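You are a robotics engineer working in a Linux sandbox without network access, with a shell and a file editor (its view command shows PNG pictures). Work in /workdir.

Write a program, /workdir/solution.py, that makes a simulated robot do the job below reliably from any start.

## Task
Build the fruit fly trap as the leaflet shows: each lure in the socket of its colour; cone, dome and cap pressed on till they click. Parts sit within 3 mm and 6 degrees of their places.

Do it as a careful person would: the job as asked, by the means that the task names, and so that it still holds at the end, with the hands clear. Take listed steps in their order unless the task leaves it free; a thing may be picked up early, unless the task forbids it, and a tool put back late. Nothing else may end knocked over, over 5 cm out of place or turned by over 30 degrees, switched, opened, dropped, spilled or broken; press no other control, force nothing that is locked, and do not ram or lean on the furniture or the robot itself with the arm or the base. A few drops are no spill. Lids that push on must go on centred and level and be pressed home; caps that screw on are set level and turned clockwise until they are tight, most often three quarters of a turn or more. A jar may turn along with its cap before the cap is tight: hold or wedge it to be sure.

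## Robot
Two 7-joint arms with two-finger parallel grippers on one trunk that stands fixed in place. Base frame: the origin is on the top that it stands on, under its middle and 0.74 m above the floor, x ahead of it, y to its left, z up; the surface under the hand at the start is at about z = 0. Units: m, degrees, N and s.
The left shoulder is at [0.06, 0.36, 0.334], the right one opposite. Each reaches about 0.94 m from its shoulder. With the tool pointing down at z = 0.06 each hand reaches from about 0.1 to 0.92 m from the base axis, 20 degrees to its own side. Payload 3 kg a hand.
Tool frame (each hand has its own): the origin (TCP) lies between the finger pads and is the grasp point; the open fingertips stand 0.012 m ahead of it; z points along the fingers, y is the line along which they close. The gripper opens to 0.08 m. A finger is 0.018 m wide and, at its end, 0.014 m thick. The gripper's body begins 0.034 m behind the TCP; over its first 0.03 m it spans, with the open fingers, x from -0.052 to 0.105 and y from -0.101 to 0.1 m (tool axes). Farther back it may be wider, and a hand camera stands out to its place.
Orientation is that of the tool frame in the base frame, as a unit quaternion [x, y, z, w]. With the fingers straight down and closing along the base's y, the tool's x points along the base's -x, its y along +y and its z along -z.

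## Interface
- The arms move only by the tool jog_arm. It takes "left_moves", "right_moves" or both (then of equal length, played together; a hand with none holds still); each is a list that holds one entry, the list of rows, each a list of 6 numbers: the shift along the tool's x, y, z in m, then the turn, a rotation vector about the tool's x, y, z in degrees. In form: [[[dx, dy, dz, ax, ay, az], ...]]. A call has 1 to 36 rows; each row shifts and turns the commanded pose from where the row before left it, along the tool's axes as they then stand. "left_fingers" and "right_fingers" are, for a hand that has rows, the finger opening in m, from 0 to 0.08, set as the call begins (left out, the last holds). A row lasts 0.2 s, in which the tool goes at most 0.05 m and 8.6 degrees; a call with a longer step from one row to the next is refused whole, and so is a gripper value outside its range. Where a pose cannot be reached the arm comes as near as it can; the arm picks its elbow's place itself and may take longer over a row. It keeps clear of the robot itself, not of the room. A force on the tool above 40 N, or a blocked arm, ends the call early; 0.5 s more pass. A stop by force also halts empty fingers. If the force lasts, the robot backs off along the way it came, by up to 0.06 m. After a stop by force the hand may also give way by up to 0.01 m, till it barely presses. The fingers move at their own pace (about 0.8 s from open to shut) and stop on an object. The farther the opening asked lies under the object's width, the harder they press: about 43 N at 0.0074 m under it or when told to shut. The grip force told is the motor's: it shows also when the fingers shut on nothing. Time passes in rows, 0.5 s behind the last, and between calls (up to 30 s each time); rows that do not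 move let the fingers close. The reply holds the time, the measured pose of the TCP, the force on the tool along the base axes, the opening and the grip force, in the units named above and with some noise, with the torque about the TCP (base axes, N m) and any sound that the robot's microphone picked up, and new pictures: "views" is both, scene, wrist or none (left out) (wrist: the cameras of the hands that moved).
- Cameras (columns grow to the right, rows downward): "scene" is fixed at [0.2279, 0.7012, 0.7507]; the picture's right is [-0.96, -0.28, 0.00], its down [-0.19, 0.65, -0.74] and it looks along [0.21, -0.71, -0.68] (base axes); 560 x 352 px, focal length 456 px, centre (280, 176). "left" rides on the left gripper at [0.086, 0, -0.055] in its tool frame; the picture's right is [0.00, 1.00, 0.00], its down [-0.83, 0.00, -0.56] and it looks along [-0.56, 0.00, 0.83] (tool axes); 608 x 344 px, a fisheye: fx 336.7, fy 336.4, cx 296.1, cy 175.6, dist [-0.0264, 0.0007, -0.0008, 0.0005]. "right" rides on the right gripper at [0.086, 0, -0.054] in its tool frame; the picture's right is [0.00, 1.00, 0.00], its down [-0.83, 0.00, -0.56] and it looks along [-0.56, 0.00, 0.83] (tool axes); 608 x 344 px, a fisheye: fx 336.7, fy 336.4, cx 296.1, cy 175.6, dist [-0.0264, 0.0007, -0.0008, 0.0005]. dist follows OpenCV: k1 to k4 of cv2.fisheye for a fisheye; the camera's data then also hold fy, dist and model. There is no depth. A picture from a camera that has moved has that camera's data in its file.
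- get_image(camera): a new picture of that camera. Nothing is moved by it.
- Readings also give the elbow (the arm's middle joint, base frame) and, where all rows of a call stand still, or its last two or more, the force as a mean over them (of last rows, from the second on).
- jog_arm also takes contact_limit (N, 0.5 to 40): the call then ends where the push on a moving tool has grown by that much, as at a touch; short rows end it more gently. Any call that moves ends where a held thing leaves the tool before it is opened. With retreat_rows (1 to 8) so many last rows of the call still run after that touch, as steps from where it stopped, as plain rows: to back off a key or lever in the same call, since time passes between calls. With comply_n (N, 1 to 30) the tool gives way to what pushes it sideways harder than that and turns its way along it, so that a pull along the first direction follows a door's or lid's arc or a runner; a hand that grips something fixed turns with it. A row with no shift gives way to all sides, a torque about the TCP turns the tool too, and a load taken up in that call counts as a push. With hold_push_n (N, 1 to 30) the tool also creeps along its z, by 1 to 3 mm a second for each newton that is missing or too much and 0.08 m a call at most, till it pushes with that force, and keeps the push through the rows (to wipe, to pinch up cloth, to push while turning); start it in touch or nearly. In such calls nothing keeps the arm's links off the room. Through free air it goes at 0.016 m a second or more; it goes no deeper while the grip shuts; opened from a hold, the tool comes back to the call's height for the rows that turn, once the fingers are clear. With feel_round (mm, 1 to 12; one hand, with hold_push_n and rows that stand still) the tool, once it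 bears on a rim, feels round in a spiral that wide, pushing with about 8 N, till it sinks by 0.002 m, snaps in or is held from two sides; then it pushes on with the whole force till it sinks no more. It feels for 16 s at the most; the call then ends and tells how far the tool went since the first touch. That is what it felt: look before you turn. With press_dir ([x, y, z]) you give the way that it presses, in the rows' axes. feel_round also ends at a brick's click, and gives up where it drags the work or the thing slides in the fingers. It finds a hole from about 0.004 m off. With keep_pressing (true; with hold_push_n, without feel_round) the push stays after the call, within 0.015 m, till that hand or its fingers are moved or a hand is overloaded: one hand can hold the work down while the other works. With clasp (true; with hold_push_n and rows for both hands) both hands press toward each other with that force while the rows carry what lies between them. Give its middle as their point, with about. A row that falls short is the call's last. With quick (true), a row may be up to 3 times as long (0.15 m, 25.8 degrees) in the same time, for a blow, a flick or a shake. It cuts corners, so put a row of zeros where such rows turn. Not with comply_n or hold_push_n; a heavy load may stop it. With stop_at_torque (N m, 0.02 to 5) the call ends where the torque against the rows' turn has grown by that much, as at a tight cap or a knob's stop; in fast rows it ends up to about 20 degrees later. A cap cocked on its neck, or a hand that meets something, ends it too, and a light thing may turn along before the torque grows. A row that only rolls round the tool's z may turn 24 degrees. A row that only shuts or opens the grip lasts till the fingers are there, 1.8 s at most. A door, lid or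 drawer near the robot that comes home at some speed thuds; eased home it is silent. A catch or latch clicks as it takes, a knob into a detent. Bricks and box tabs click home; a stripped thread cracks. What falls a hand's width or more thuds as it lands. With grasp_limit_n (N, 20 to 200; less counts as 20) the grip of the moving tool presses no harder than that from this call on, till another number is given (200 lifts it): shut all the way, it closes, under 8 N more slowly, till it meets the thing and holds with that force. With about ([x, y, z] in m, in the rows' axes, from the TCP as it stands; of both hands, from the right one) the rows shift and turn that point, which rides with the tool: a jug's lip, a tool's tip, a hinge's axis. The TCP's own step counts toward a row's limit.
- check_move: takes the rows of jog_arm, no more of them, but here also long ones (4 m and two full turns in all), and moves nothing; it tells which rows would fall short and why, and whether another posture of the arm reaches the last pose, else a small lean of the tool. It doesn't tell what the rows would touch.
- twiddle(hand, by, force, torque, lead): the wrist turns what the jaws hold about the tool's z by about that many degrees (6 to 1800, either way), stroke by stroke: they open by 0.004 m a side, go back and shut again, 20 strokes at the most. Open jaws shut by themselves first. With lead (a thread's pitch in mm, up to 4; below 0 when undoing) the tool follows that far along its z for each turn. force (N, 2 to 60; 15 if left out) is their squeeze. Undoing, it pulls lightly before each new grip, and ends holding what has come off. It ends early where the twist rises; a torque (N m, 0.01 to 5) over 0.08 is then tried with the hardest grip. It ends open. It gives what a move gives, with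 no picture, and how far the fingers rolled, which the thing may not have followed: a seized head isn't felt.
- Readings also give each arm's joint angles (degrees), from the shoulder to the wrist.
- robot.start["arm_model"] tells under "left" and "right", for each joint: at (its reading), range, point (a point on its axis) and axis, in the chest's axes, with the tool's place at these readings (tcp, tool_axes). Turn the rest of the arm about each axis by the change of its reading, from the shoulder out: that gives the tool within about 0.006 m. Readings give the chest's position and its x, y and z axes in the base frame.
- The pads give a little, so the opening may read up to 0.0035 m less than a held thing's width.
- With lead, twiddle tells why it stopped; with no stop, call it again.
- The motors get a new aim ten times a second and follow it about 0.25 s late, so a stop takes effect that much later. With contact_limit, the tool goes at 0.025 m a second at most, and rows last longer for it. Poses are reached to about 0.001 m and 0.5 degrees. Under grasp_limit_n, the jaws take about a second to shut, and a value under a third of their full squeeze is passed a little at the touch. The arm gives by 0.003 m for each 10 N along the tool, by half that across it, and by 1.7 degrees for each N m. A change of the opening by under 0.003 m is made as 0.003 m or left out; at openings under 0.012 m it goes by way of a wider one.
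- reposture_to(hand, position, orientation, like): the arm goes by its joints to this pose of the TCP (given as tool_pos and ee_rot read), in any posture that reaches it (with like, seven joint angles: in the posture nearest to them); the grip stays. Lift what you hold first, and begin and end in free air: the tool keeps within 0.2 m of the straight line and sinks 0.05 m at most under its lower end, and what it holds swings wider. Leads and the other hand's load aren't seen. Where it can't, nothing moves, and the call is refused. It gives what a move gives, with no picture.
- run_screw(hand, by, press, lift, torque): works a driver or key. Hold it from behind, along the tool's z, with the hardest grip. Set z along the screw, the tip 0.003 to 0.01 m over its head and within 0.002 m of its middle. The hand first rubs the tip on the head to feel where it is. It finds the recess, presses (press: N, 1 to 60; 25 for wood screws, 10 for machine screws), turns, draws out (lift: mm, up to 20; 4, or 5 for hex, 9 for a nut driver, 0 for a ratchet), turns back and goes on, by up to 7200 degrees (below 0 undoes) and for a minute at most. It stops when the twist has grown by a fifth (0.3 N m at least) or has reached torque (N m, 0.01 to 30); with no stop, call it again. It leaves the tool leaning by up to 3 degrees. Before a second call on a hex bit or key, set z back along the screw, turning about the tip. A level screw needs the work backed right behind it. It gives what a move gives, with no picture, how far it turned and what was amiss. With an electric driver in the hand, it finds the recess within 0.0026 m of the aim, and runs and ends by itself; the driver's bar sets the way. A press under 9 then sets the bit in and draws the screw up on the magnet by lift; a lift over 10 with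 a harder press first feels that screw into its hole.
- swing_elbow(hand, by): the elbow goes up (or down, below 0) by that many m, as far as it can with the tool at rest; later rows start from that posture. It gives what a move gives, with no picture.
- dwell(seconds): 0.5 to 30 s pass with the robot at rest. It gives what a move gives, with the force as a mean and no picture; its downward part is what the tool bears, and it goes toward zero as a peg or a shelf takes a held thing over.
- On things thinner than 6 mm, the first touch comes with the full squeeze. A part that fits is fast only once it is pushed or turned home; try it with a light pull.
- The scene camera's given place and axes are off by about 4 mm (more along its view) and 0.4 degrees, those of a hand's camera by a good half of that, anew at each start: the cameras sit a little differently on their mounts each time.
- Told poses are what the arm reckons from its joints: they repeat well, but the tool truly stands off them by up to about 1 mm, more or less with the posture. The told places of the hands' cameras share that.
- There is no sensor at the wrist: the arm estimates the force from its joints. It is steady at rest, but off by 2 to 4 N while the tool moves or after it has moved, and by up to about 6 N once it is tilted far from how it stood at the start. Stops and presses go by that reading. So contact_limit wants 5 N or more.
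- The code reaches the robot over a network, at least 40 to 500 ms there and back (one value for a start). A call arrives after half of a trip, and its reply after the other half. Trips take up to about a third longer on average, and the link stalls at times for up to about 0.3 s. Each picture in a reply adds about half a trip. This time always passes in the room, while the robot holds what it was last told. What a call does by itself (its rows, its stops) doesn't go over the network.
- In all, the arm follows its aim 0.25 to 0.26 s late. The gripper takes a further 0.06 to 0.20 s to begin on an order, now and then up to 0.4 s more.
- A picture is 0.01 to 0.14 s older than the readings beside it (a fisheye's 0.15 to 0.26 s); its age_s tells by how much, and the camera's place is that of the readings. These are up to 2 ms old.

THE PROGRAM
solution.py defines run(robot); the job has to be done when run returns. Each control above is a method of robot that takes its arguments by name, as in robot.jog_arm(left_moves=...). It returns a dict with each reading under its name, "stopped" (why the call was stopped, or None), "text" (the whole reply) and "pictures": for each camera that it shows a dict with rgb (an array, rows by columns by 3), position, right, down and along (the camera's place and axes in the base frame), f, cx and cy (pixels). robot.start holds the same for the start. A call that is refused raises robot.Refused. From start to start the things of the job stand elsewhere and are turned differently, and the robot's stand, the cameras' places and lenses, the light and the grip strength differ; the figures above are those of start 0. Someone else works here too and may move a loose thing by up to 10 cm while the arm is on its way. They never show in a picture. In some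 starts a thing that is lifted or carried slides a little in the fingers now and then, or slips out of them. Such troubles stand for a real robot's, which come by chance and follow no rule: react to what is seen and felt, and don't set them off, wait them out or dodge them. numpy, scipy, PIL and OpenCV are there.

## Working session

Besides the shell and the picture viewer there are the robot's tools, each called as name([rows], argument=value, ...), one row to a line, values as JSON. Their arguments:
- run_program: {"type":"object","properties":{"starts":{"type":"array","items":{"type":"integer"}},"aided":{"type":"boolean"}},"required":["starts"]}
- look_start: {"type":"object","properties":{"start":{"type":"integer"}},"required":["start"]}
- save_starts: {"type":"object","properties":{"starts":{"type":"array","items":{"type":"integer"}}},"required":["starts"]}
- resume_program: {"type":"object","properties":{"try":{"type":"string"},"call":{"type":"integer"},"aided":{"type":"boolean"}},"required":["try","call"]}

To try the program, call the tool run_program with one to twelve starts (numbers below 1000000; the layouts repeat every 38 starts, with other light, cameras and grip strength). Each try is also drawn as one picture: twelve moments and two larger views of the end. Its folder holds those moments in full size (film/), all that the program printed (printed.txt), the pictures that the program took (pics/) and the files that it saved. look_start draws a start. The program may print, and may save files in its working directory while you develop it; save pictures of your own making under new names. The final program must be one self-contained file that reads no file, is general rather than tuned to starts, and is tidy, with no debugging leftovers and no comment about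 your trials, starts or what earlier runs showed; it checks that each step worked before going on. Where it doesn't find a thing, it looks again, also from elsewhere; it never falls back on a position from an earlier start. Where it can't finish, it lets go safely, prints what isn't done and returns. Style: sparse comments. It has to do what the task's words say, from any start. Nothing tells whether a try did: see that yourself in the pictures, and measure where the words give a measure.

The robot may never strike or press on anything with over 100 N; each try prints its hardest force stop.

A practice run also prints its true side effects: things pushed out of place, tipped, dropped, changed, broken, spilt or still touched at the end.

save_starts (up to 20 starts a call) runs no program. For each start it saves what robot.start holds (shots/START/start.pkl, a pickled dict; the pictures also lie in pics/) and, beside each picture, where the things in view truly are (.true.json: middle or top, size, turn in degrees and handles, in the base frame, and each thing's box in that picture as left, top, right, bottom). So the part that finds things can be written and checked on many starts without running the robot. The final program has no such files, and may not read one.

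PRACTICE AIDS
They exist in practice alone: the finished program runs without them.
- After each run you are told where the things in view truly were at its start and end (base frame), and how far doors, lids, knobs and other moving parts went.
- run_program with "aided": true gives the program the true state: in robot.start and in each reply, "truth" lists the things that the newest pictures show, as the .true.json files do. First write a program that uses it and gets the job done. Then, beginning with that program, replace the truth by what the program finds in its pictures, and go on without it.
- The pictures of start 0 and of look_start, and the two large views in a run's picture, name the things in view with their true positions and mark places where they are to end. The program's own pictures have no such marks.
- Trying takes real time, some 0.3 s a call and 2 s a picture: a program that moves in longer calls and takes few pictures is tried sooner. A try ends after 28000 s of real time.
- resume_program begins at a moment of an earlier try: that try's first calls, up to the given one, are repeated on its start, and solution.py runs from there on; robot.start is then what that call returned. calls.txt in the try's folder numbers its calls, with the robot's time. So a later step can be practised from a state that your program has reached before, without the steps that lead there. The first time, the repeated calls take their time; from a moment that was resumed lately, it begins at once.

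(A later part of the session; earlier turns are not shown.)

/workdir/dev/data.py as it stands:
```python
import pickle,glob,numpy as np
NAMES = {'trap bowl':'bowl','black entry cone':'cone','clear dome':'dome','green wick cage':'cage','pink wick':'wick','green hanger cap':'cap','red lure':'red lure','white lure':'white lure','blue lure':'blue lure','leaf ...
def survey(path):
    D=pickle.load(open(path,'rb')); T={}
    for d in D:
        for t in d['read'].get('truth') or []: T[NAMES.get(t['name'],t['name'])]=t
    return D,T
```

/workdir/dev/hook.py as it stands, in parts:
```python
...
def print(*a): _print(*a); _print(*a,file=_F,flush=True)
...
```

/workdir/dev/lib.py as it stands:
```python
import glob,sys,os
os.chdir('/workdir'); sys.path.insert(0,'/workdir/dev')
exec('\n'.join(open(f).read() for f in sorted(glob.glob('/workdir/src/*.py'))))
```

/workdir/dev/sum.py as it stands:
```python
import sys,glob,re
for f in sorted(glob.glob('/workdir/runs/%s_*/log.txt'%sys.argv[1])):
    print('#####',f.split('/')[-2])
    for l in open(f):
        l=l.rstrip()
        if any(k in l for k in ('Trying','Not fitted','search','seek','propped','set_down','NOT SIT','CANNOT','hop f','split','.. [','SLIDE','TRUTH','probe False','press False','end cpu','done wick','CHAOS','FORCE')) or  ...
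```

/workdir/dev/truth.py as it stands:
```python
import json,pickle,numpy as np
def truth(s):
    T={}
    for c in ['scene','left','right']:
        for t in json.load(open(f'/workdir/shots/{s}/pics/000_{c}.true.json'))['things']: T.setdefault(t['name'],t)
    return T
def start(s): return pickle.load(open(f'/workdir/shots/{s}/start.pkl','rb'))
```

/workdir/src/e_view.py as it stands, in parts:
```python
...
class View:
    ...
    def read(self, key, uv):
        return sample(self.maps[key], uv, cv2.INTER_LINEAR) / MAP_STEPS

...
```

run_program(starts=[38,40,41,43,44,45,46,47,48,49], aided=false)

```text
start 38: the program ran to its end; ended at 455 s after 246 calls; force stops 0; side effects: none; picture: runs/024_start38/film.png
truly, at the start (base frame, m): trap bowl middle [0.255, 0.109, 0.024], turned 33.0 degrees; red lure middle [0.134, 0.248, 0.032], turned -21.0 degrees; white lure middle [0.39, 0.163, 0.032], turned 127.0 degrees; blue lure middle [0.46, 0.259, 0.032], turned -71.0 degrees; green wick cage middle [0.173, -0.271, 0.027], turned -40.0 degrees; pink wick middle [0.292, -0.267, 0.03], turned -176.0 degrees; black entry cone middle [0.45, 0.074, 0.015], turned 170.0 degrees; clear dome middle [0.265, -0.1, 0.054], turned -121.0 degrees; green hanger cap middle [0.429, -0.105, 0.028], turned -72.0 degrees; leaflet middle [0.659, 0.142, 0.133], turned -94.0 degrees
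truly, at the end (base frame, m): trap bowl middle [0.257, 0.105, 0.024], turned 33.0 degrees; red lure middle [0.235, 0.139, 0.036], turned -23.0 degrees; white lure middle [0.239, 0.07, 0.036], turned 127.0 degrees; blue lure middle [0.297, 0.107, 0.036], turned -130.0 degrees; green wick cage middle [0.257, 0.105, 0.133], turned -121.0 degrees; black entry cone middle [0.257, 0.105, 0.049], turned 144.0 degrees; clear dome middle [0.257, 0.105, 0.094], turned -60.0 degrees; green hanger cap middle [0.257, 0.105, 0.168], turned -35.0 degrees

start 40: the program ran to its end; ended at 468 s after 229 calls; force stops 0; side effects: none; picture: runs/024_start40/film.png
truly, at the start (base frame, m): trap bowl middle [0.214, -0.043, 0.024], turned 113.0 degrees; red lure middle [0.337, 0.042, 0.032], turned 110.0 degrees; white lure middle [0.439, 0.106, 0.032], turned -122.0 degrees; blue lure middle [0.49, 0.145, 0.032], turned 131.0 degrees; green wick cage middle [0.374, -0.083, 0.027], turned -2.0 degrees; pink wick middle [0.424, -0.09, 0.03], turned 37.0 degrees; black entry cone middle [0.204, 0.145, 0.015], turned 95.0 degrees; clear dome middle [0.488, -0.283, 0.054], turned -71.0 degrees; green hanger cap middle [0.316, 0.153, 0.028], turned -79.0 degrees; leaflet middle [0.653, 0.072, 0.133], turned -84.0 degrees
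truly, at the end (base frame, m): trap bowl middle [0.215, -0.045, 0.024], turned 112.0 degrees; red lure middle [0.178, -0.06, 0.036], turned 81.0 degrees; white lure middle [0.246, -0.07, 0.036], turned -123.0 degrees; blue lure middle [0.22, -0.006, 0.036], turned 55.0 degrees; green wick cage middle [0.215, -0.045, 0.133], turned -23.0 degrees; pink wick middle [0.216, -0.045, 0.14], turned 76.0 degrees; black entry cone middle [0.215, -0.045, 0.049], turned -67.0 degrees; clear dome middle [0.215, -0.045, 0.094], turned -147.0 degrees; green hanger cap middle [0.215, -0.045, 0.168], turned -85.0 degrees
Trying again: the dome left the fingers.

start 41: the program ran to its end; ended at 543 s after 253 calls; force stops 0; side effects: none; picture: runs/024_start41/film.png
truly, at the start (base frame, m): trap bowl middle [0.153, 0.135, 0.024], turned 85.0 degrees; red lure middle [0.462, 0.106, 0.032], turned -55.0 degrees; white lure middle [0.4, 0.259, 0.032], turned 147.0 degrees; blue lure middle [0.339, 0.368, 0.032], turned 8.0 degrees; green wick cage middle [0.276, -0.201, 0.027], turned 178.0 degrees; pink wick middle [0.274, -0.251, 0.03], turned 47.0 degrees; black entry cone middle [0.314, 0.286, 0.015], turned -176.0 degrees; clear dome middle [0.311, -0.038, 0.054], turned 162.0 degrees; green hanger cap middle [0.341, 0.105, 0.028], turned 7.0 degrees; leaflet middle [0.641, 0.338, 0.133], turned -80.0 degrees
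truly, at the end (base frame, m): trap bowl middle [0.153, 0.139, 0.024], turned 85.0 degrees; red lure middle [0.114, 0.143, 0.036], turned -52.0 degrees; white lure middle [0.17, 0.103, 0.036], turned 18.0 degrees; blue lure middle [0.176, 0.172, 0.036], turned -92.0 degrees; green wick cage middle [0.153, 0.14, 0.133], turned 71.0 degrees; pink wick middle [0.153, 0.139, 0.14], turned -25.0 degrees; black entry cone middle [0.153, 0.139, 0.049], turned 166.0 degrees; clear dome middle [0.153, 0.139, 0.094], turned -111.0 degrees; green hanger cap middle [0.153, 0.139, 0.168], turned -83.0 degrees
Trying again: the blue lure left the fingers.

start 43: the program ran to its end; ended at 558 s after 329 calls; force stops 0; side effects: none; picture: runs/024_start43/film.png
truly, at the start (base frame, m): trap bowl middle [0.227, 0.009, 0.024], turned 132.0 degrees; red lure middle [0.295, -0.135, 0.032], turned 159.0 degrees; white lure middle [0.37, 0.348, 0.032], turned 119.0 degrees; blue lure middle [0.392, -0.046, 0.032], turned 35.0 degrees; green wick cage middle [0.486, -0.351, 0.027], turned 110.0 degrees; pink wick middle [0.298, -0.336, 0.03], turned 147.0 degrees; black entry cone middle [0.384, 0.184, 0.015], turned -67.0 degrees; clear dome middle [0.373, -0.231, 0.054], turned 3.0 degrees; green hanger cap middle [0.386, 0.088, 0.028], turned -144.0 degrees; leaflet middle [0.645, -0.002, 0.133], turned -89.0 degrees
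truly, at the end (base frame, m): trap bowl middle [0.227, 0.011, 0.024], turned 132.0 degrees; red lure middle [0.197, -0.016, 0.036], turned -146.0 degrees; white lure middle [0.265, -0.002, 0.036], turned 108.0 degrees; blue lure middle [0.219, 0.05, 0.036], turned -36.0 degrees; green wick cage middle [0.227, 0.01, 0.133], turned 176.0 degrees; pink wick middle [0.226, 0.011, 0.14], turned 147.0 degrees; black entry cone middle [0.227, 0.011, 0.049], turned -105.0 degrees; clear dome middle [0.227, 0.011, 0.094], turned 6.0 degrees; green hanger cap middle [0.227, 0.011, 0.168], turned -135.0 degrees
Trying again: the white lure left the fingers.
Trying again: the blue lure left the fingers.
Trying again: the blue lure left the fingers.
Trying again: the dome left the fingers.
Trying again: the cage left the fingers.
Trying again: the cap left the fingers.

start 44: the program ran to its end; ended at 461 s after 269 calls; force stops 0; side effects: none; picture: runs/024_start44/film.png
truly, at the start (base frame, m): trap bowl middle [0.184, 0.143, 0.024], turned 168.0 degrees; red lure middle [0.168, 0.282, 0.032], turned 117.0 degrees; white lure middle [0.409, 0.15, 0.032], turned -82.0 degrees; blue lure middle [0.167, 0.421, 0.032], turned 27.0 degrees; green wick cage middle [0.273, -0.384, 0.027], turned 122.0 degrees; pink wick middle [0.369, 0.047, 0.03], turned -94.0 degrees; black entry cone middle [0.368, 0.429, 0.015], turned 129.0 degrees; clear dome middle [0.254, -0.069, 0.054], turned 84.0 degrees; green hanger cap middle [0.332, 0.164, 0.028], turned -132.0 degrees; leaflet middle [0.628, 0.313, 0.133], turned -91.0 degrees
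truly, at the end (base frame, m): trap bowl middle [0.188, 0.144, 0.024], turned 169.0 degrees; red lure middle [0.18, 0.105, 0.036], turned -162.0 degrees; white lure middle [0.226, 0.158, 0.036], turned -53.0 degrees; blue lure middle [0.158, 0.17, 0.036], turned 76.0 degrees; green wick cage middle [0.189, 0.144, 0.133], turned 48.0 degrees; pink wick middle [0.189, 0.146, 0.14], turned 19.0 degrees; black entry cone middle [0.188, 0.144, 0.049], turned 85.0 degrees; clear dome middle [0.188, 0.144, 0.094], turned 2.0 degrees; green hanger cap middle [0.188, 0.144, 0.168], turned 136.0 degrees
Trying again: the hand did not get down to the red lure.

start 45: the program ran to its end; ended at 463 s after 232 calls; force stops 0; side effects: none; picture: runs/024_start45/film.png
truly, at the start (base frame, m): trap bowl middle [0.237, -0.015, 0.024], turned -170.0 degrees; red lure middle [0.372, -0.073, 0.032], turned 145.0 degrees; white lure middle [0.381, 0.132, 0.032], turned -84.0 degrees; blue lure middle [0.365, 0.341, 0.032], turned -132.0 degrees; green wick cage middle [0.426, -0.434, 0.027], turned -38.0 degrees; pink wick middle [0.212, -0.183, 0.03], turned 131.0 degrees; black entry cone middle [0.429, -0.016, 0.015], turned -42.0 degrees; clear dome middle [0.373, -0.209, 0.054], turned 176.0 degrees; green hanger cap middle [0.285, -0.344, 0.028], turned 41.0 degrees; leaflet middle [0.607, 0.174, 0.133], turned -92.0 degrees
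truly, at the end (base frame, m): trap bowl middle [0.24, -0.017, 0.024], turned -170.0 degrees; red lure middle [0.247, -0.057, 0.036], turned 123.0 degrees; white lure middle [0.27, 0.009, 0.036], turned -68.0 degrees; blue lure middle [0.202, -0.004, 0.036], turned -137.0 degrees; green wick cage middle [0.24, -0.017, 0.133], turned 26.0 degrees; black entry cone middle [0.24, -0.017, 0.049], turned -50.0 degrees; clear dome middle [0.24, -0.017, 0.094], turned 140.0 degrees; green hanger cap middle [0.24, -0.017, 0.168], turned 101.0 degrees

start 46: the program ran to its end; ended at 417 s after 242 calls; force stops 0; side effects: none; picture: runs/024_start46/film.png
truly, at the start (base frame, m): trap bowl middle [0.463, -0.235, 0.024], turned 85.0 degrees; red lure middle [0.428, 0.253, 0.032], turned 162.0 degrees; white lure middle [0.362, 0.391, 0.032], turned -61.0 degrees; blue lure middle [0.333, 0.05, 0.032], turned -122.0 degrees; pink wick middle [0.394, -0.108, 0.03], turned -84.0 degrees; black entry cone middle [0.254, 0.147, 0.015], turned -64.0 degrees; clear dome middle [0.107, -0.199, 0.054], turned -41.0 degrees; green hanger cap middle [0.391, 0.049, 0.028], turned -88.0 degrees; leaflet middle [0.621, 0.225, 0.133], turned -97.0 degrees
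truly, at the end (base frame, m): trap bowl middle [0.465, -0.234, 0.024], turned 85.0 degrees; red lure middle [0.425, -0.231, 0.036], turned 168.0 degrees; white lure middle [0.482, -0.27, 0.036], turned 61.0 degrees; blue lure middle [0.488, -0.201, 0.036], turned 85.0 degrees; green wick cage middle [0.466, -0.234, 0.133], turned -62.0 degrees; pink wick middle [0.466, -0.233, 0.14], turned -79.0 degrees; black entry cone middle [0.465, -0.234, 0.049], turned -70.0 degrees; clear dome middle [0.465, -0.234, 0.094], turned -26.0 degrees; green hanger cap middle [0.465, -0.234, 0.168], turned -150.0 degrees

start 47: the program ran to its end; ended at 445 s after 250 calls; force stops 0; side effects: none; picture: runs/024_start47/film.png
truly, at the start (base frame, m): trap bowl middle [0.166, 0.032, 0.024], turned 46.0 degrees; red lure middle [0.179, 0.407, 0.032], turned 60.0 degrees; white lure middle [0.351, 0.6, 0.032], turned 37.0 degrees; blue lure middle [0.331, 0.34, 0.032], turned 46.0 degrees; green wick cage middle [0.158, -0.207, 0.027], turned 44.0 degrees; pink wick middle [0.239, -0.177, 0.03], turned -33.0 degrees; black entry cone middle [0.41, 0.125, 0.015], turned -3.0 degrees; clear dome middle [0.436, -0.076, 0.054], turned -147.0 degrees; green hanger cap middle [0.32, 0.272, 0.028], turned -119.0 degrees; leaflet middle [0.564, 0.279, 0.133], turned -93.0 degrees
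truly, at the end (base frame, m): trap bowl middle [0.168, 0.036, 0.024], turned 46.0 degrees; red lure middle [0.139, 0.063, 0.036], turned -37.0 degrees; white lure middle [0.159, -0.003, 0.036], turned 37.0 degrees; blue lure middle [0.206, 0.046, 0.036], turned 71.0 degrees; green wick cage middle [0.168, 0.035, 0.133], turned -15.0 degrees; pink wick middle [0.168, 0.034, 0.14], turned -31.0 degrees; black entry cone middle [0.168, 0.036, 0.049], turned 27.0 degrees; clear dome middle [0.168, 0.036, 0.094], turned -136.0 degrees; green hanger cap middle [0.168, 0.036, 0.168], turned -133.0 degrees

start 48: the program ran to its end; ended at 423 s after 231 calls; force stops 0; side effects: none; picture: runs/024_start48/film.png
truly, at the start (base frame, m): trap bowl middle [0.299, 0.076, 0.024], turned 21.0 degrees; red lure middle [0.174, 0.175, 0.032], turned -31.0 degrees; white lure middle [0.345, 0.373, 0.032], turned 169.0 degrees; blue lure middle [0.419, 0.081, 0.032], turned -22.0 degrees; green wick cage middle [0.267, -0.254, 0.027], turned 120.0 degrees; pink wick middle [0.176, -0.085, 0.03], turned 113.0 degrees; black entry cone middle [0.37, 0.22, 0.015], turned 34.0 degrees; clear dome middle [0.315, -0.119, 0.054], turned -158.0 degrees; green hanger cap middle [0.094, 0.073, 0.028], turned 74.0 degrees; leaflet middle [0.616, 0.145, 0.133], turned -86.0 degrees
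truly, at the end (base frame, m): trap bowl middle [0.3, 0.078, 0.024], turned 21.0 degrees; red lure middle [0.286, 0.115, 0.036], turned 66.0 degrees; white lure middle [0.275, 0.047, 0.036], turned -112.0 degrees; blue lure middle [0.339, 0.071, 0.036], turned 55.0 degrees; green wick cage middle [0.3, 0.077, 0.133], turned 163.0 degrees; pink wick middle [0.3, 0.078, 0.14], turned 139.0 degrees; black entry cone middle [0.3, 0.078, 0.049], turned -17.0 degrees; clear dome middle [0.3, 0.078, 0.094], turned 161.0 degrees; green hanger cap middle [0.3, 0.078, 0.168], turned 59.0 degrees

start 49: the program ran to its end; ended at 428 s after 253 calls; force stops 0; side effects: none; picture: runs/024_start49/film.png
truly, at the start (base frame, m): trap bowl middle [0.296, 0.174, 0.024], turned 47.0 degrees; red lure middle [0.42, 0.245, 0.032], turned -133.0 degrees; white lure middle [0.384, 0.448, 0.032], turned -10.0 degrees; blue lure middle [0.11, 0.24, 0.032], turned -111.0 degrees; green wick cage middle [0.128, -0.176, 0.027], turned -120.0 degrees; pink wick middle [0.182, -0.045, 0.03], turned -72.0 degrees; black entry cone middle [0.446, 0.353, 0.015], turned 49.0 degrees; clear dome middle [0.495, -0.143, 0.054], turned 14.0 degrees; green hanger cap middle [0.473, 0.089, 0.028], turned 133.0 degrees; leaflet middle [0.657, 0.183, 0.133], turned -93.0 degrees
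truly, at the end (base frame, m): trap bowl middle [0.298, 0.176, 0.024], turned 46.0 degrees; red lure middle [0.269, 0.204, 0.036], turned -51.0 degrees; white lure middle [0.289, 0.137, 0.036], turned -130.0 degrees; blue lure middle [0.336, 0.187, 0.036], turned 120.0 degrees; green wick cage middle [0.298, 0.177, 0.133], turned -176.0 degrees; pink wick middle [0.299, 0.177, 0.14], turned -38.0 degrees; black entry cone middle [0.298, 0.176, 0.049], turned 64.0 degrees; clear dome middle [0.298, 0.176, 0.094], turned 50.0 degrees; green hanger cap middle [0.298, 0.176, 0.168], turned 160.0 degrees
```

```bash
cd /workdir && python dev/sum.py 024 | cut -c1-170 && grep -n -B6 -A8 "did not get down" runs/024_start44/log.txt | cut -c1-200
```

```text
##### 024_start38
[77 163]      probe False 30.0[0.2,0.2] F1 27.2[-0.0,-0.2] F1 24.0[0.5,-0.3] F1 17.2[0.2,0.6] F-0! 30.4[0.3,0.1] F-1
[177 334]      probe False 51.7[0.1,-0.6] F1 48.3[0.0,0.3] F0 45.2[0.3,-0.8] F1 39.4[0.2,-0.4] F-0! 52.0[0.0,-0.3] F-3
[188 350]      probe False 52.4[0.3,0.1] F2 48.0[-0.6,0.1] F1 45.2[0.4,0.1] F1 40.1[0.8,-0.5] F2! 52.1[0.4,0.3] F-1
[193 357]      probe False 52.0[1.7,-0.6] F-1 48.3[1.7,0.5] F0 44.7[0.5,0.1] F1 40.9[1.1,-1.0] F2! 52.2[1.0,-0.5] F-1
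[221 410]   done wick []
[246 455] end cpu 35
##### 024_start40
[127 273]    .. ['stopped in row 4 (left hand): the held thing left the tool; the commanded pose is now the measured one']
Trying again: the dome left the fingers.
[127 273] search dome
[132 282]    seek dome 2 0.83 [ 0.49 -0.28  0.  ] [0. 0. 1.]
[201 411]   done wick []
[229 467] end cpu 36
##### 024_start41
[111 258]    .. ['stopped in row 4 (right hand): the held thing left the tool; the commanded pose is now the measured one']
Trying again: the blue lure left the fingers.
[111 258] search blue lure
[116 268]    seek blue lure 2 0.89 [0.338 0.367 0.   ] [0. 0. 1.]
[166 367]    seek cage 1 0.81 [ 0.323 -0.115  0.   ] [0. 0. 1.]
[210 461]   done wick []
[231 503]      probe False 40.1[-0.2,0.1] F0 36.2[-0.3,0.2] F1 33.3[0.6,0.1] F1 18.7[0.7,0.4] F3! 40.0[0.3,0.2] F0
[253 543] end cpu 39
##### 024_start43
[88 162]    .. ['stopped in row 4 (left hand): the held thing left the tool; the commanded pose is now the measured one']
Trying again: the white lure left the fingers.
[88 162] search white lure
[93 169]    seek white lure 2 0.88 [0.369 0.346 0.   ] [0. 0. 1.]
[124 218]    .. ['stopped in row 4 (right hand): the held thing left the tool; the commanded pose is now the measured one']
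Trying again: the blue lure left the fingers.
[124 218] search blue lure
[129 225]    seek blue lure 2 0.87 [ 0.385 -0.051  0.   ] [0. 0. 1.]
[137 237]    .. ['stopped in row 4 (right hand): the held thing left the tool; the commanded pose is now the measured one']
Trying again: the blue lure left the fingers.
[137 237] search blue lure
[142 244]    seek blue lure 2 0.89 [ 0.386 -0.052  0.   ] [0. 0. 1.]
[174 294]    .. ['stopped in row 4 (left hand): the held thing left the tool; the commanded pose is now the measured one']
Trying again: the dome left the fingers.
[174 294] search dome
[179 302]    seek dome 2 0.68 [ 0.381 -0.244  0.   ] [0. 0. 1.]
[181 306]    seek dome 1 0.55 [ 0.469 -0.263  0.   ] [0. 0. 1.]
[215 363]    .. ['stopped in row 4 (right hand): the held thing left the tool; the commanded pose is now the measured one']
Trying again: the cage left the fingers.
[215 363] search cage
[220 371]    seek cage 2 0.84 [ 0.486 -0.355  0.   ] [0. 0. 1.]
[265 445]   done wick []
[277 466]    .. ['stopped (right hand): the held thing left the tool; the commanded pose is now the measured one']
[277 466]    hop failed 2
Trying again: the cap left the fingers.
[277 466] search cap
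[283 475]    seek cap 2 0.91 [0.386 0.111 0.024] [-0.22  0.97  0.  ]
[283 475] === pick cap right pitch 60 cost 1.7 lean 90 at [0.382 0.129 0.024]
[285 486]    seek cap 1 0.79 [0.38  0.144 0.024] [ 0.19 -0.98  0.  ]
[291 495] set_down [0.423 0.117 0.005] [-0.15  0.15  0.98]
[329 558] end cpu 45
##### 024_start44
[63 126]    CANNOT REACH
Trying again: the hand did not get down to the red lure.
[72 141] set_down [0.42 0.28 0.  ] [0. 0. 1.]
[133 240] set_down [0.42 0.36 0.  ] [0. 0. 1.]
[240 417]   done wick []
[269 461] end cpu 34
##### 024_start45
[199 401]   done wick []
[232 462] end cpu 34
##### 024_start46
[51 106]      probe False 20.6[-0.1,-0.2] F2 17.7[0.2,0.1] F1 13.5[-0.0,0.2] F1 8.9[0.5,0.7] F3! 20.6[-0.0,-0.3] F1
[211 366]   done wick []
[242 417] end cpu 29
##### 024_start47
[68 146] set_down [0.24 0.18 0.  ] [0. 0. 1.]
[216 389]   done wick []
[250 445] end cpu 38
##### 024_start48
[118 228]      probe False 31.2[0.0,-1.0] F2 27.0[-0.6,0.6] F2 24.1[0.4,0.2] F2 16.8[0.6,0.6] F2! 30.8[0.3,0.3] F-1
[201 367]   done wick []
[231 423] end cpu 29
##### 024_start49
[114 208] set_down [0.44 0.28 0.  ] [0. 0. 1.]
[215 370]   done wick []
[253 428] end cpu 28
7-[54 109]      press True 1.1[0.2,0.3] F6 0.9[0.5,0.1] F13 0.9[0.7,0.1] F15 -0.2[0.2,0.2] F20 0.4[-0.0,0.4] F0
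8-[57 113]   confirm bowl True 0.87 [0.1839 0.1442 0.    ] 
9-[57 113]   done cone []
10-[57 113] === pick red lure right pitch -24 cost 4.2 lean 0 at [0.168 0.282 0.032]
11-[62 126]   confirm red lure True 0.78 [0.1678 0.2816 0.    ] 
12-[63 126]    CANNOT REACH
13:Trying again: the hand did not get down to the red lure.
14-[64 127] === pick red lure right pitch -36 cost 2.7 lean 0 at [0.168 0.282 0.032]
15-[66 133]   confirm red lure True 0.77 [0.1679 0.2817 0.    ] 
16-[72 141] set_down [0.42 0.28 0.  ] [0. 0. 1.]
17-[75 145]   held w 16.0  | seen 0.78 d [0.2, -0.4, -0.0] 0.3 
18-[80 154]   confirm red lure True 0.82 [0.4209 0.2802 0.    ] 
19-[80 154] === pick red lure right pitch 0 cost 0.2 lean 0 at [0.421 0.28  0.032]
20-[83 161]   confirm red lure True 0.87 [0.4213 0.2819 0.    ] 
21-[92 175]   held w 17.0  | seen 0.74 d [0.7, -0.2, -0.1] 0.4 
```

View /workdir/runs/024_start43/film.png

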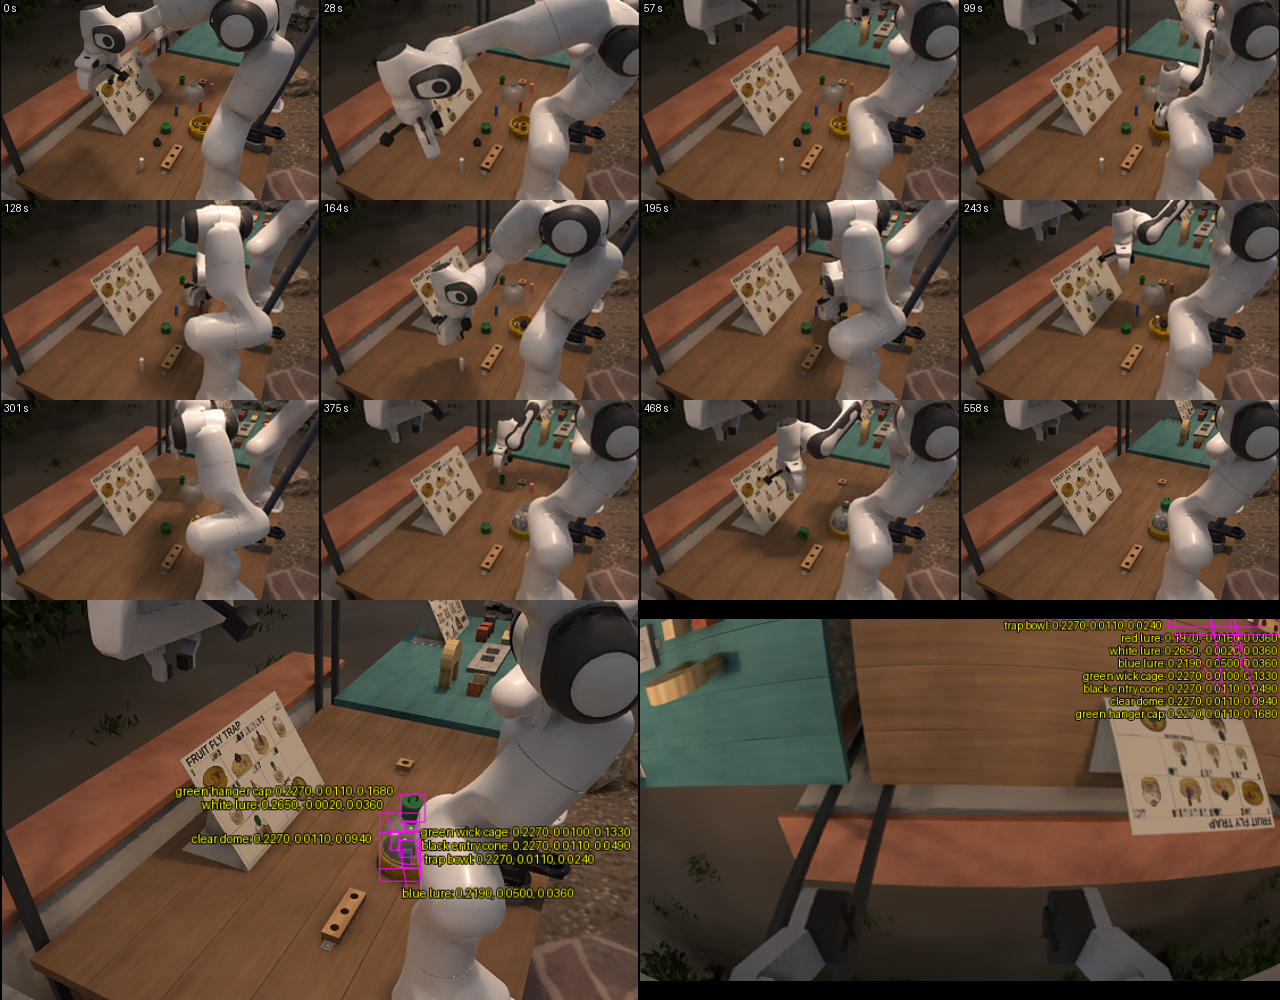

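```bash
cd /workdir && cat dev/load.py; cat dev/tplan.py | head -40; (timeout 560 python dev/mc.py 0 150 > /tmp/mc_a.txt & timeout 560 python dev/mc.py 150 300 > /tmp/mc_b.txt; wait); cat /tmp/mc_a.txt /tmp/mc_b.txt | wc -l; grep -h FAIL /tmp/mc_a.txt /tmp/mc_b.txt
```

```text
exec(open('/workdir/dev/lib.py').read())
from data import *
def rd_q(r,h): return np.radians(READING_SIGN*np.array(r[h+'_joint angles'])+READING_ZERO)
def rd_pose(r,h): return np.array(r[h+'_tool_pos']), Rotation.from_quat(r[h+'_ee_rot']).as_matrix()
FEET=np.array([(0.06,s*.36,z,r) for s in (-1,1) for z,r in ((.03,.074),(.1,.062))]+[(0,0,.03,.05),(0,0,.07,.05)]+[(*POST.at(t),.02) for t in np.arange(0,.5,.025)])
def mkview(pic,r,h,mount):
    o='left' if h=='right' else 'right'; C,Rr=robot_spheres(o,rd_q(r,o),.08)
    own=LINK_OF<=4
    sph=(np.vstack([C,link_centres(h,rd_q(r,h))[0][own],FEET[:,:3]]),np.r_[Rr,LINK_BALLS[own,3],FEET[:,3]])
    return View(pic,mount,sph,finger_points(*rd_pose(r,h),r[h+'_grip_width']))
def load_survey(f):
    D,T=survey(f); M={h:np.zeros(6) for h in HANDS}
    return [mkview(d['pic'],d['read'],d['cam'],M[d['cam']]) for d in D if d['cam']!='scene'],T,M
def load_shot(f,mount=None):
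    d=pickle.load(open(f,'rb')); r=d['read']; h=min(HANDS,key=lambda h:norm(d['pic']['position']-np.array(r[h+'_tool_pos'])))
    return mkview(d['pic'],r,h,np.zeros(6) if mount is None else mount[h]),{NAMES.get(t['name']):t for t in r.get('truth') or []},h,r
View.rgb=property(lambda v: np.exp(v.maps["tone"]/MAP_STEPS)-40)
PAL=dict(wood=(40,70,110),yellow=(0,255,255),black=(255,0,160),pale=(255,255,255),green=(0,255,0),pink=(200,120,255),red=(0,0,255),blue=(255,80,0))
def classim(v):
    im=sum(v.maps[c][...,None]/MAP_STEPS*np.array(PAL[c]) for c in PAL); im[v.depth<8]*=.5; return im.astype(np.uint8)
def sheet(ims,cols,out='/tmp/m1.png',sc=1):
    ims=[cv2.resize(i,None,fx=sc,fy=sc,interpolation=cv2.INTER_AREA) for i in ims]
    while len(ims)%cols: ims.append(ims[0]*0)
    cv2.imwrite(out,np.vstack([np.hstack(ims[i:i+cols]) for i in range(0,len(ims),cols)]))
def tpose(t):
    return Pose(np.array(t['centre'])-UP*t['size'][2]/2,yaw=t['yaw'])
def overlay(v,name,pose,reach=4,zoom=3,half=None):
    X,out,off,hit,cn=match(v,name,pose,reach); X,out,off,hit=(a[cn>.5] for a in (X,out,off,hit)); c=v.project(middle(name,pose)); uv=v.project(X)
    if half is None: half=int(np.abs(uv-c).max()+12) if len(uv) else 40
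    z=300/(2*half); A=np.array([[z,0,150-z*c[0]],[0,z,150-z*c[1]]]); im=cv2.warpAffine(np.clip(v.rgb[:,:,::-1]*1.3,0,255).astype(np.uint8),A,(300,300),flags=cv2.INTER_CUBIC)
    px=norm(X-v.p)/v.focal[0]; uv2=v.project(X+(px*off)[:,None]*out)
    for a,b,h in zip(uv,uv2,hit):
        a=(a-c)*z+150; b=(b-c)*z+150
        if h: cv2.line(im,tuple(a.round().astype(int)),tuple(b.round().astype(int)),(0,0,255),1)
        cv2.circle(im,tuple(a.round().astype(int)),1,(255,255,0) if h else (255,0,255),-1)
    return im[::-1,::-1].copy()
def shader(parts):
    def shade(views,name):
        near=best_views(views,middle(name,parts[name]),8)
        for v in near: v.shade([c for n,p in parts.items() if n!=name and not(n==BOWL and norm(p.foot-parts[name].foot)<.07) for c in part_points(n,p)])
        return near
    return shade
PARTS=(BOWL,DOME,CAP,CAGE,CONE,WICK,RED,WHITE,BLUE)
def load_pics(run):
    D=pickle.load(open(f'/workdir/runs/{run}/pics.pkl','rb'))
    for d in D: d['pic']['rgb']=cv2.imdecode(d['pic']['rgb'],1)
    return D
def view_of(d,mount=None): return mkview(d['pic'],d['read'],d['cam'],d['mount'] if mount is None else mount)
def truth_of(d): return {NAMES.get(t['name']):t for t in d['read'].get('truth') or []}
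def bench_of(d):
    b=Bench(); b.loose={n:Pose(*p) for n,p in d['loose'].items()}; b.seated=d['seated']; return b
def held_of(d): return {d["name"]:Pose(*d["held"]).into_base(*rd_pose(d["read"],d["cam"]))} if d["held"] else {}
def draw(v,name,pose,reach=4,im=None,z=2):
    if im is None: im=cv2.resize(np.clip(v.rgb[:,:,::-1]*1.3,0,255).astype(np.uint8),None,fx=z,fy=z,interpolation=cv2.INTER_CUBIC)
    X,out,off,hit,cn=match(v,name,pose,reach); uv=v.project(X); px=norm(X-v.p)/v.focal[0]; uv2=v.project(X+(px*off)[:,None]*out)
    for a,b,h,c in zip((uv+.5)*z-.5,(uv2+.5)*z-.5,hit,cn):
        if h: cv2.line(im,tuple(a.round().astype(int)),tuple(b.round().astype(int)),(0,0,255),1)
        cv2.circle(im,tuple(a.round().astype(int)),1,(255,255,0) if h else (255,0,255) if c>.5 else (90,90,90),-1)
    return im
exec(open('/workdir/dev/load.py').read())
from truth import truth
import time
def leaflet_boxes(t):
    flat=turn(UP,t['yaw']+90); foot=np.array([*t['centre'][:2],0])+flat@[-.0965,0,0]; face=flat@turn([0,1,0],LEAFLET_LEAN); W=LEAFLET_HALF_WIDTH
    return [box(foot+face@[.012,0,.161],[.015,W+.004,.166],face),box(foot+flat@[.1,0,0],[.1,W+.006,.004],flat),box(foot+flat@[.15,0,.045],[.05,W+.004,.045],flat),box(foot+flat@[.175,0,.11],[.025,W+.004,.11],flat)]
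def layout(s):
    T={NAMES.get(n):t for n,t in truth(s).items()}
    return {n:tpose(T[n]) for n in PARTS if n in T}, leaflet_boxes(T['leaflet']) if 'leaflet' in T else []
def obst(P,B,n): return {h:Obstacles({m:p for m,p in P.items() if m!=n},B,robot_spheres(HANDS[h=='left'],PARKED,.08)) for h in HANDS}
if __name__=='__main__':
  for s in map(int,sys.argv[1:]):
    P,B=layout(s); out=[]; t=time.time()
    if BOWL not in P: print(s,'no bowl'); continue
    bowl=P[BOWL]
    for n in (CONE,RED,WHITE,BLUE,DOME,CAGE,WICK,CAP):
        seat=seat_of(n,bowl); rs=raised(seat,LET_GO[n]+.004)
        if n in P:
            txt=n[:4]
            for k in range(4):
                c,take,leave=plan_move(n,P[n],rs,OVER[n]-SEAT[n],obst(P,B,n))
                if take is None or not np.isfinite(c): txt+=' FAIL%s'%P[n].foot[:2]; break
                txt+=' %s%d:%.0f'%(take.hand[0],round(np.degrees(np.arctan2(take.grip.held.axis[0],-take.grip.held.axis[2]))),c)
                if leave is None: break
                P[n]=leave.pose; txt+='>'
            out.append(txt)
        P[n]=seat
    print(s,bowl.foot[:2],'%.0fs'%(time.time()-t),' | '.join(out),flush=True)
0Traceback (most recent call last):
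  File "/workdir/dev/mc.py", line 73, in <module>
    for seed in range(int(sys.argv[1]),int(sys.argv[2])): print(solve(seed),flush=True)
                                                                ~~~~~^^^^^^
  File "/workdir/dev/mc.py", line 53, in solve
    s,name,P,B,bowl=scene(seed); t=time.time(); g=true_gap(P,B,name,P[name])
                    ~~~~~^^^^^^
  File "/workdir/dev/mc.py", line 39, in scene
    leans=LEANS[name][1:]; lean=rng.choice(leans,p={CONE:[.88,.12],CAGE:[.85,.15],DOME:[1,0],CAP:[.6,.4]}.get(name,[1.]))
                                ~~~~~~~~~~^^^^^^^^^^^^^^^^^^^^^^^^^^^^^^^^^^^^^^^^^^^^^^^^^^^^^^^^^^^^^^^^^^^^^^^^^^^^^^^
  File "numpy/random/_generator.pyx", line 887, in numpy.random._generator.Generator.choice
ValueError: a and p must have same size
Traceback (most recent call last):
  File "/workdir/dev/mc.py", line 73, in <module>
    for seed in range(int(sys.argv[1]),int(sys.argv[2])): print(solve(seed),flush=True)
                                                                ~~~~~^^^^^^
  File "/workdir/dev/mc.py", line 53, in solve
    s,name,P,B,bowl=scene(seed); t=time.time(); g=true_gap(P,B,name,P[name])
                    ~~~~~^^^^^^
  File "/workdir/dev/mc.py", line 39, in scene
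    leans=LEANS[name][1:]; lean=rng.choice(leans,p={CONE:[.88,.12],CAGE:[.85,.15],DOME:[1,0],CAP:[.6,.4]}.get(name,[1.]))
                                ~~~~~~~~~~^^^^^^^^^^^^^^^^^^^^^^^^^^^^^^^^^^^^^^^^^^^^^^^^^^^^^^^^^^^^^^^^^^^^^^^^^^^^^^^
  File "numpy/random/_generator.pyx", line 887, in numpy.random._generator.Generator.choice
ValueError: a and p must have same size
```

```bash
cd /workdir && sed -i 's/CAP:\[.6,.4\]/CAP:[.6,.35,.05]/' dev/mc.py && export OMP_NUM_THREADS=1 OPENBLAS_NUM_THREADS=1 && (timeout 560 python dev/mc.py 0 200 > /tmp/mc_a.txt & timeout 560 python dev/mc.py 200 400 > /tmp/mc_b.txt; wait); cat /tmp/mc_a.txt /tmp/mc_b.txt | wc -l; grep -h FAIL /tmp/mc_a.txt /tmp/mc_b.txt
```

```text
209
15 L35 cap lean 89 at [0.53 0.13] gap 3: FAIL 0s
41 L25 cone lean 119 at [0.42 0.02] gap 36: FAIL 0s
55 L36 blue lure lean 89 at [0.54 0.12] gap 2: FAIL 0s
65 L6 blue lure lean 89 at [0.15 0.43] gap 22: FAIL 0s
87 L23 cone lean 119 at [0.46 0.32] gap 49: [red lure r0:0>0] FAIL 2s
106 L20 red lure lean 89 at [0.16 0.39] gap 0: [white lure r-24:1>0] FAIL 2s
211 L6 red lure lean 89 at [0.13 0.31] gap 1: [blue lure l72:3>0] FAIL 2s
226 L33 cage lean 84 at [ 0.02 -0.07] gap 1: [wick l12:0>0] FAIL 2s
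240 L33 cage lean 84 at [ 0.06 -0.09] gap 43: [wick l12:0>0] FAIL 2s
250 L7 wick lean 89 at [ 0.14 -0.3 ] gap 8: [cap l24:0>0] FAIL 2s
261 L18 blue lure lean 89 at [0.12 0.43] gap 2: FAIL 0s
280 L37 red lure lean 89 at [0.55 0.14] gap 1: FAIL 0s
282 L23 cone lean 119 at [0.46 0.36] gap 10: [red lure r0:0>0] FAIL 3s
288 L27 cone lean 119 at [0.43 0.4 ] gap 40: FAIL 0s
289 L25 cone lean 119 at [0.42 0.01] gap 50: FAIL 0s
```

```bash
cd /workdir && python - <<'E'
import glob,re
n=0;rows=[]
for f in sorted(glob.glob('runs/*/log.txt')):
    if '023_' in f: continue
    L=open(f).read().split('\n'); 
    if any('CHAOS' in l for l in L): continue
    n+=1; pick=None
    for i,l in enumerate(L):
        if '=== pick' in l: pick=l
        if 'left the fingers' in l and 'Trying' in l:
            how='lift' if 'in row' in L[i-1] else 'hop'
            nxt=next((m for m in L[i:] if '=== pick' in m or 'Not fitted' in m),'')
            g=lambda s: re.findall(r'lean (\d+) at \[(.*?)\]',s or '')
            print(f.split('/')[1],l[14:30],how,g(pick),'->',g(nxt) or nxt[:60])
print(n)
E
```

```text
011_start0 the dome left th hop [] -> 
016_start6 the wick left th hop [] -> Not fitted: wick, cap, because no hand can get at the wick.
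017_start10 the dome left th hop [] -> [165 324] === pick dome left pitch 0 cost 2.7
017_start10 the dome left th hop [] -> [198 400] === pick dome left pitch 0 cost 2.5
017_start10 the dome left th hop [] -> Not fitted: dome, cage, wick, cap, because the dome is nowhe
017_start4 the white lure l hop [] -> Not fitted: white lure, blue lure, dome, cage, wick, cap, be
017_start9 the dome left th hop [] -> [161 319] === pick dome right pitch 0 cost 0.2
020_start10 the blue lure le hop [] -> Not fitted: blue lure, dome, cage, wick, cap, because no han
020_start14 the red lure lef hop [] -> [130 255] === pick red lure right pitch 0 cost 0.1
020_start14 the red lure lef hop [] -> [142 279] === pick red lure right pitch 0 cost 0.1
020_start17 the cone left th hop [] -> Not fitted: cone, red lure, white lure, blue lure, dome, cag
020_start18 the white lure l hop [] -> Not fitted: white lure, blue lure, dome, cage, wick, cap, be
021_start10 the blue lure le lift [('0', '0.42  0.081 0.032')] -> [('0', '0.417 0.082 0.032')]
021_start10 the cage left th lift [('0', ' 0.343 -0.194  0.027')] -> [('84', ' 0.3   -0.017  0.018')]
021_start18 the red lure lef lift [('0', ' 0.316 -0.041  0.032')] -> [('0', ' 0.317 -0.04   0.032')]
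021_start21 the red lure lef lift [('0', '0.449 0.252 0.032')] -> [('0', '0.45  0.252 0.032')]
021_start21 the wick left th hop [('0', ' 0.441 -0.191  0.03 ')] -> [('90', '0.402 0.052 0.01 ')]
021_start25 the cone left th lift [('0', ' 0.404 -0.025  0.015')] -> [('0', ' 0.397 -0.024  0.015')]
021_start25 the cap left the hop [('0', '0.154 0.178 0.018')] -> [('140', '0.127 0.207 0.032')]
021_start25 the cap left the hop [('90', '0.237 0.07  0.024')] -> [('0', '0.232 0.141 0.018')]
021_start25 the cap left the hop [('0', '0.232 0.141 0.018')] -> [('0', '0.233 0.139 0.018')]
022_start30 the cage left th lift [('0', ' 0.204 -0.171  0.027')] -> [('0', ' 0.204 -0.174  0.027')]
022_start34 the cap left the hop [('0', '0.208 0.02  0.018')] -> [('90', '0.226 0.168 0.024')]
022_start35 the cap left the hop [('0', '0.471 0.092 0.018')] -> [('131', '0.303 0.139 0.029')]
022_start35 the cap left the hop [('142', '0.297 0.139 0.032')] -> [('90', '0.319 0.107 0.024')]
022_start35 the cap left the lift [('0', ' 0.397 -0.006  0.018')] -> [('0', ' 0.401 -0.013  0.018')]
024_start40 the dome left th lift [('0', ' 0.488 -0.284  0.054')] -> [('0', ' 0.49  -0.28   0.054')]
024_start41 the blue lure le lift [('0', '0.339 0.367 0.032')] -> [('0', '0.338 0.367 0.032')]
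024_start43 the white lure l lift [('0', '0.369 0.347 0.032')] -> [('0', '0.369 0.346 0.032')]
024_start43 the blue lure le lift [('0', ' 0.391 -0.046  0.032')] -> [('0', ' 0.385 -0.051  0.032')]
024_start43 the blue lure le lift [('0', ' 0.385 -0.051  0.032')] -> [('0', ' 0.386 -0.052  0.032')]
024_start43 the dome left th lift [('0', ' 0.371 -0.231  0.054')] -> [('0', ' 0.381 -0.244  0.054')]
024_start43 the cage left th lift [('0', ' 0.484 -0.351  0.027')] -> [('0', ' 0.486 -0.355  0.027')]
024_start43 the cap left the hop [('0', '0.385 0.087 0.018')] -> [('90', '0.382 0.129 0.024')]
66
```

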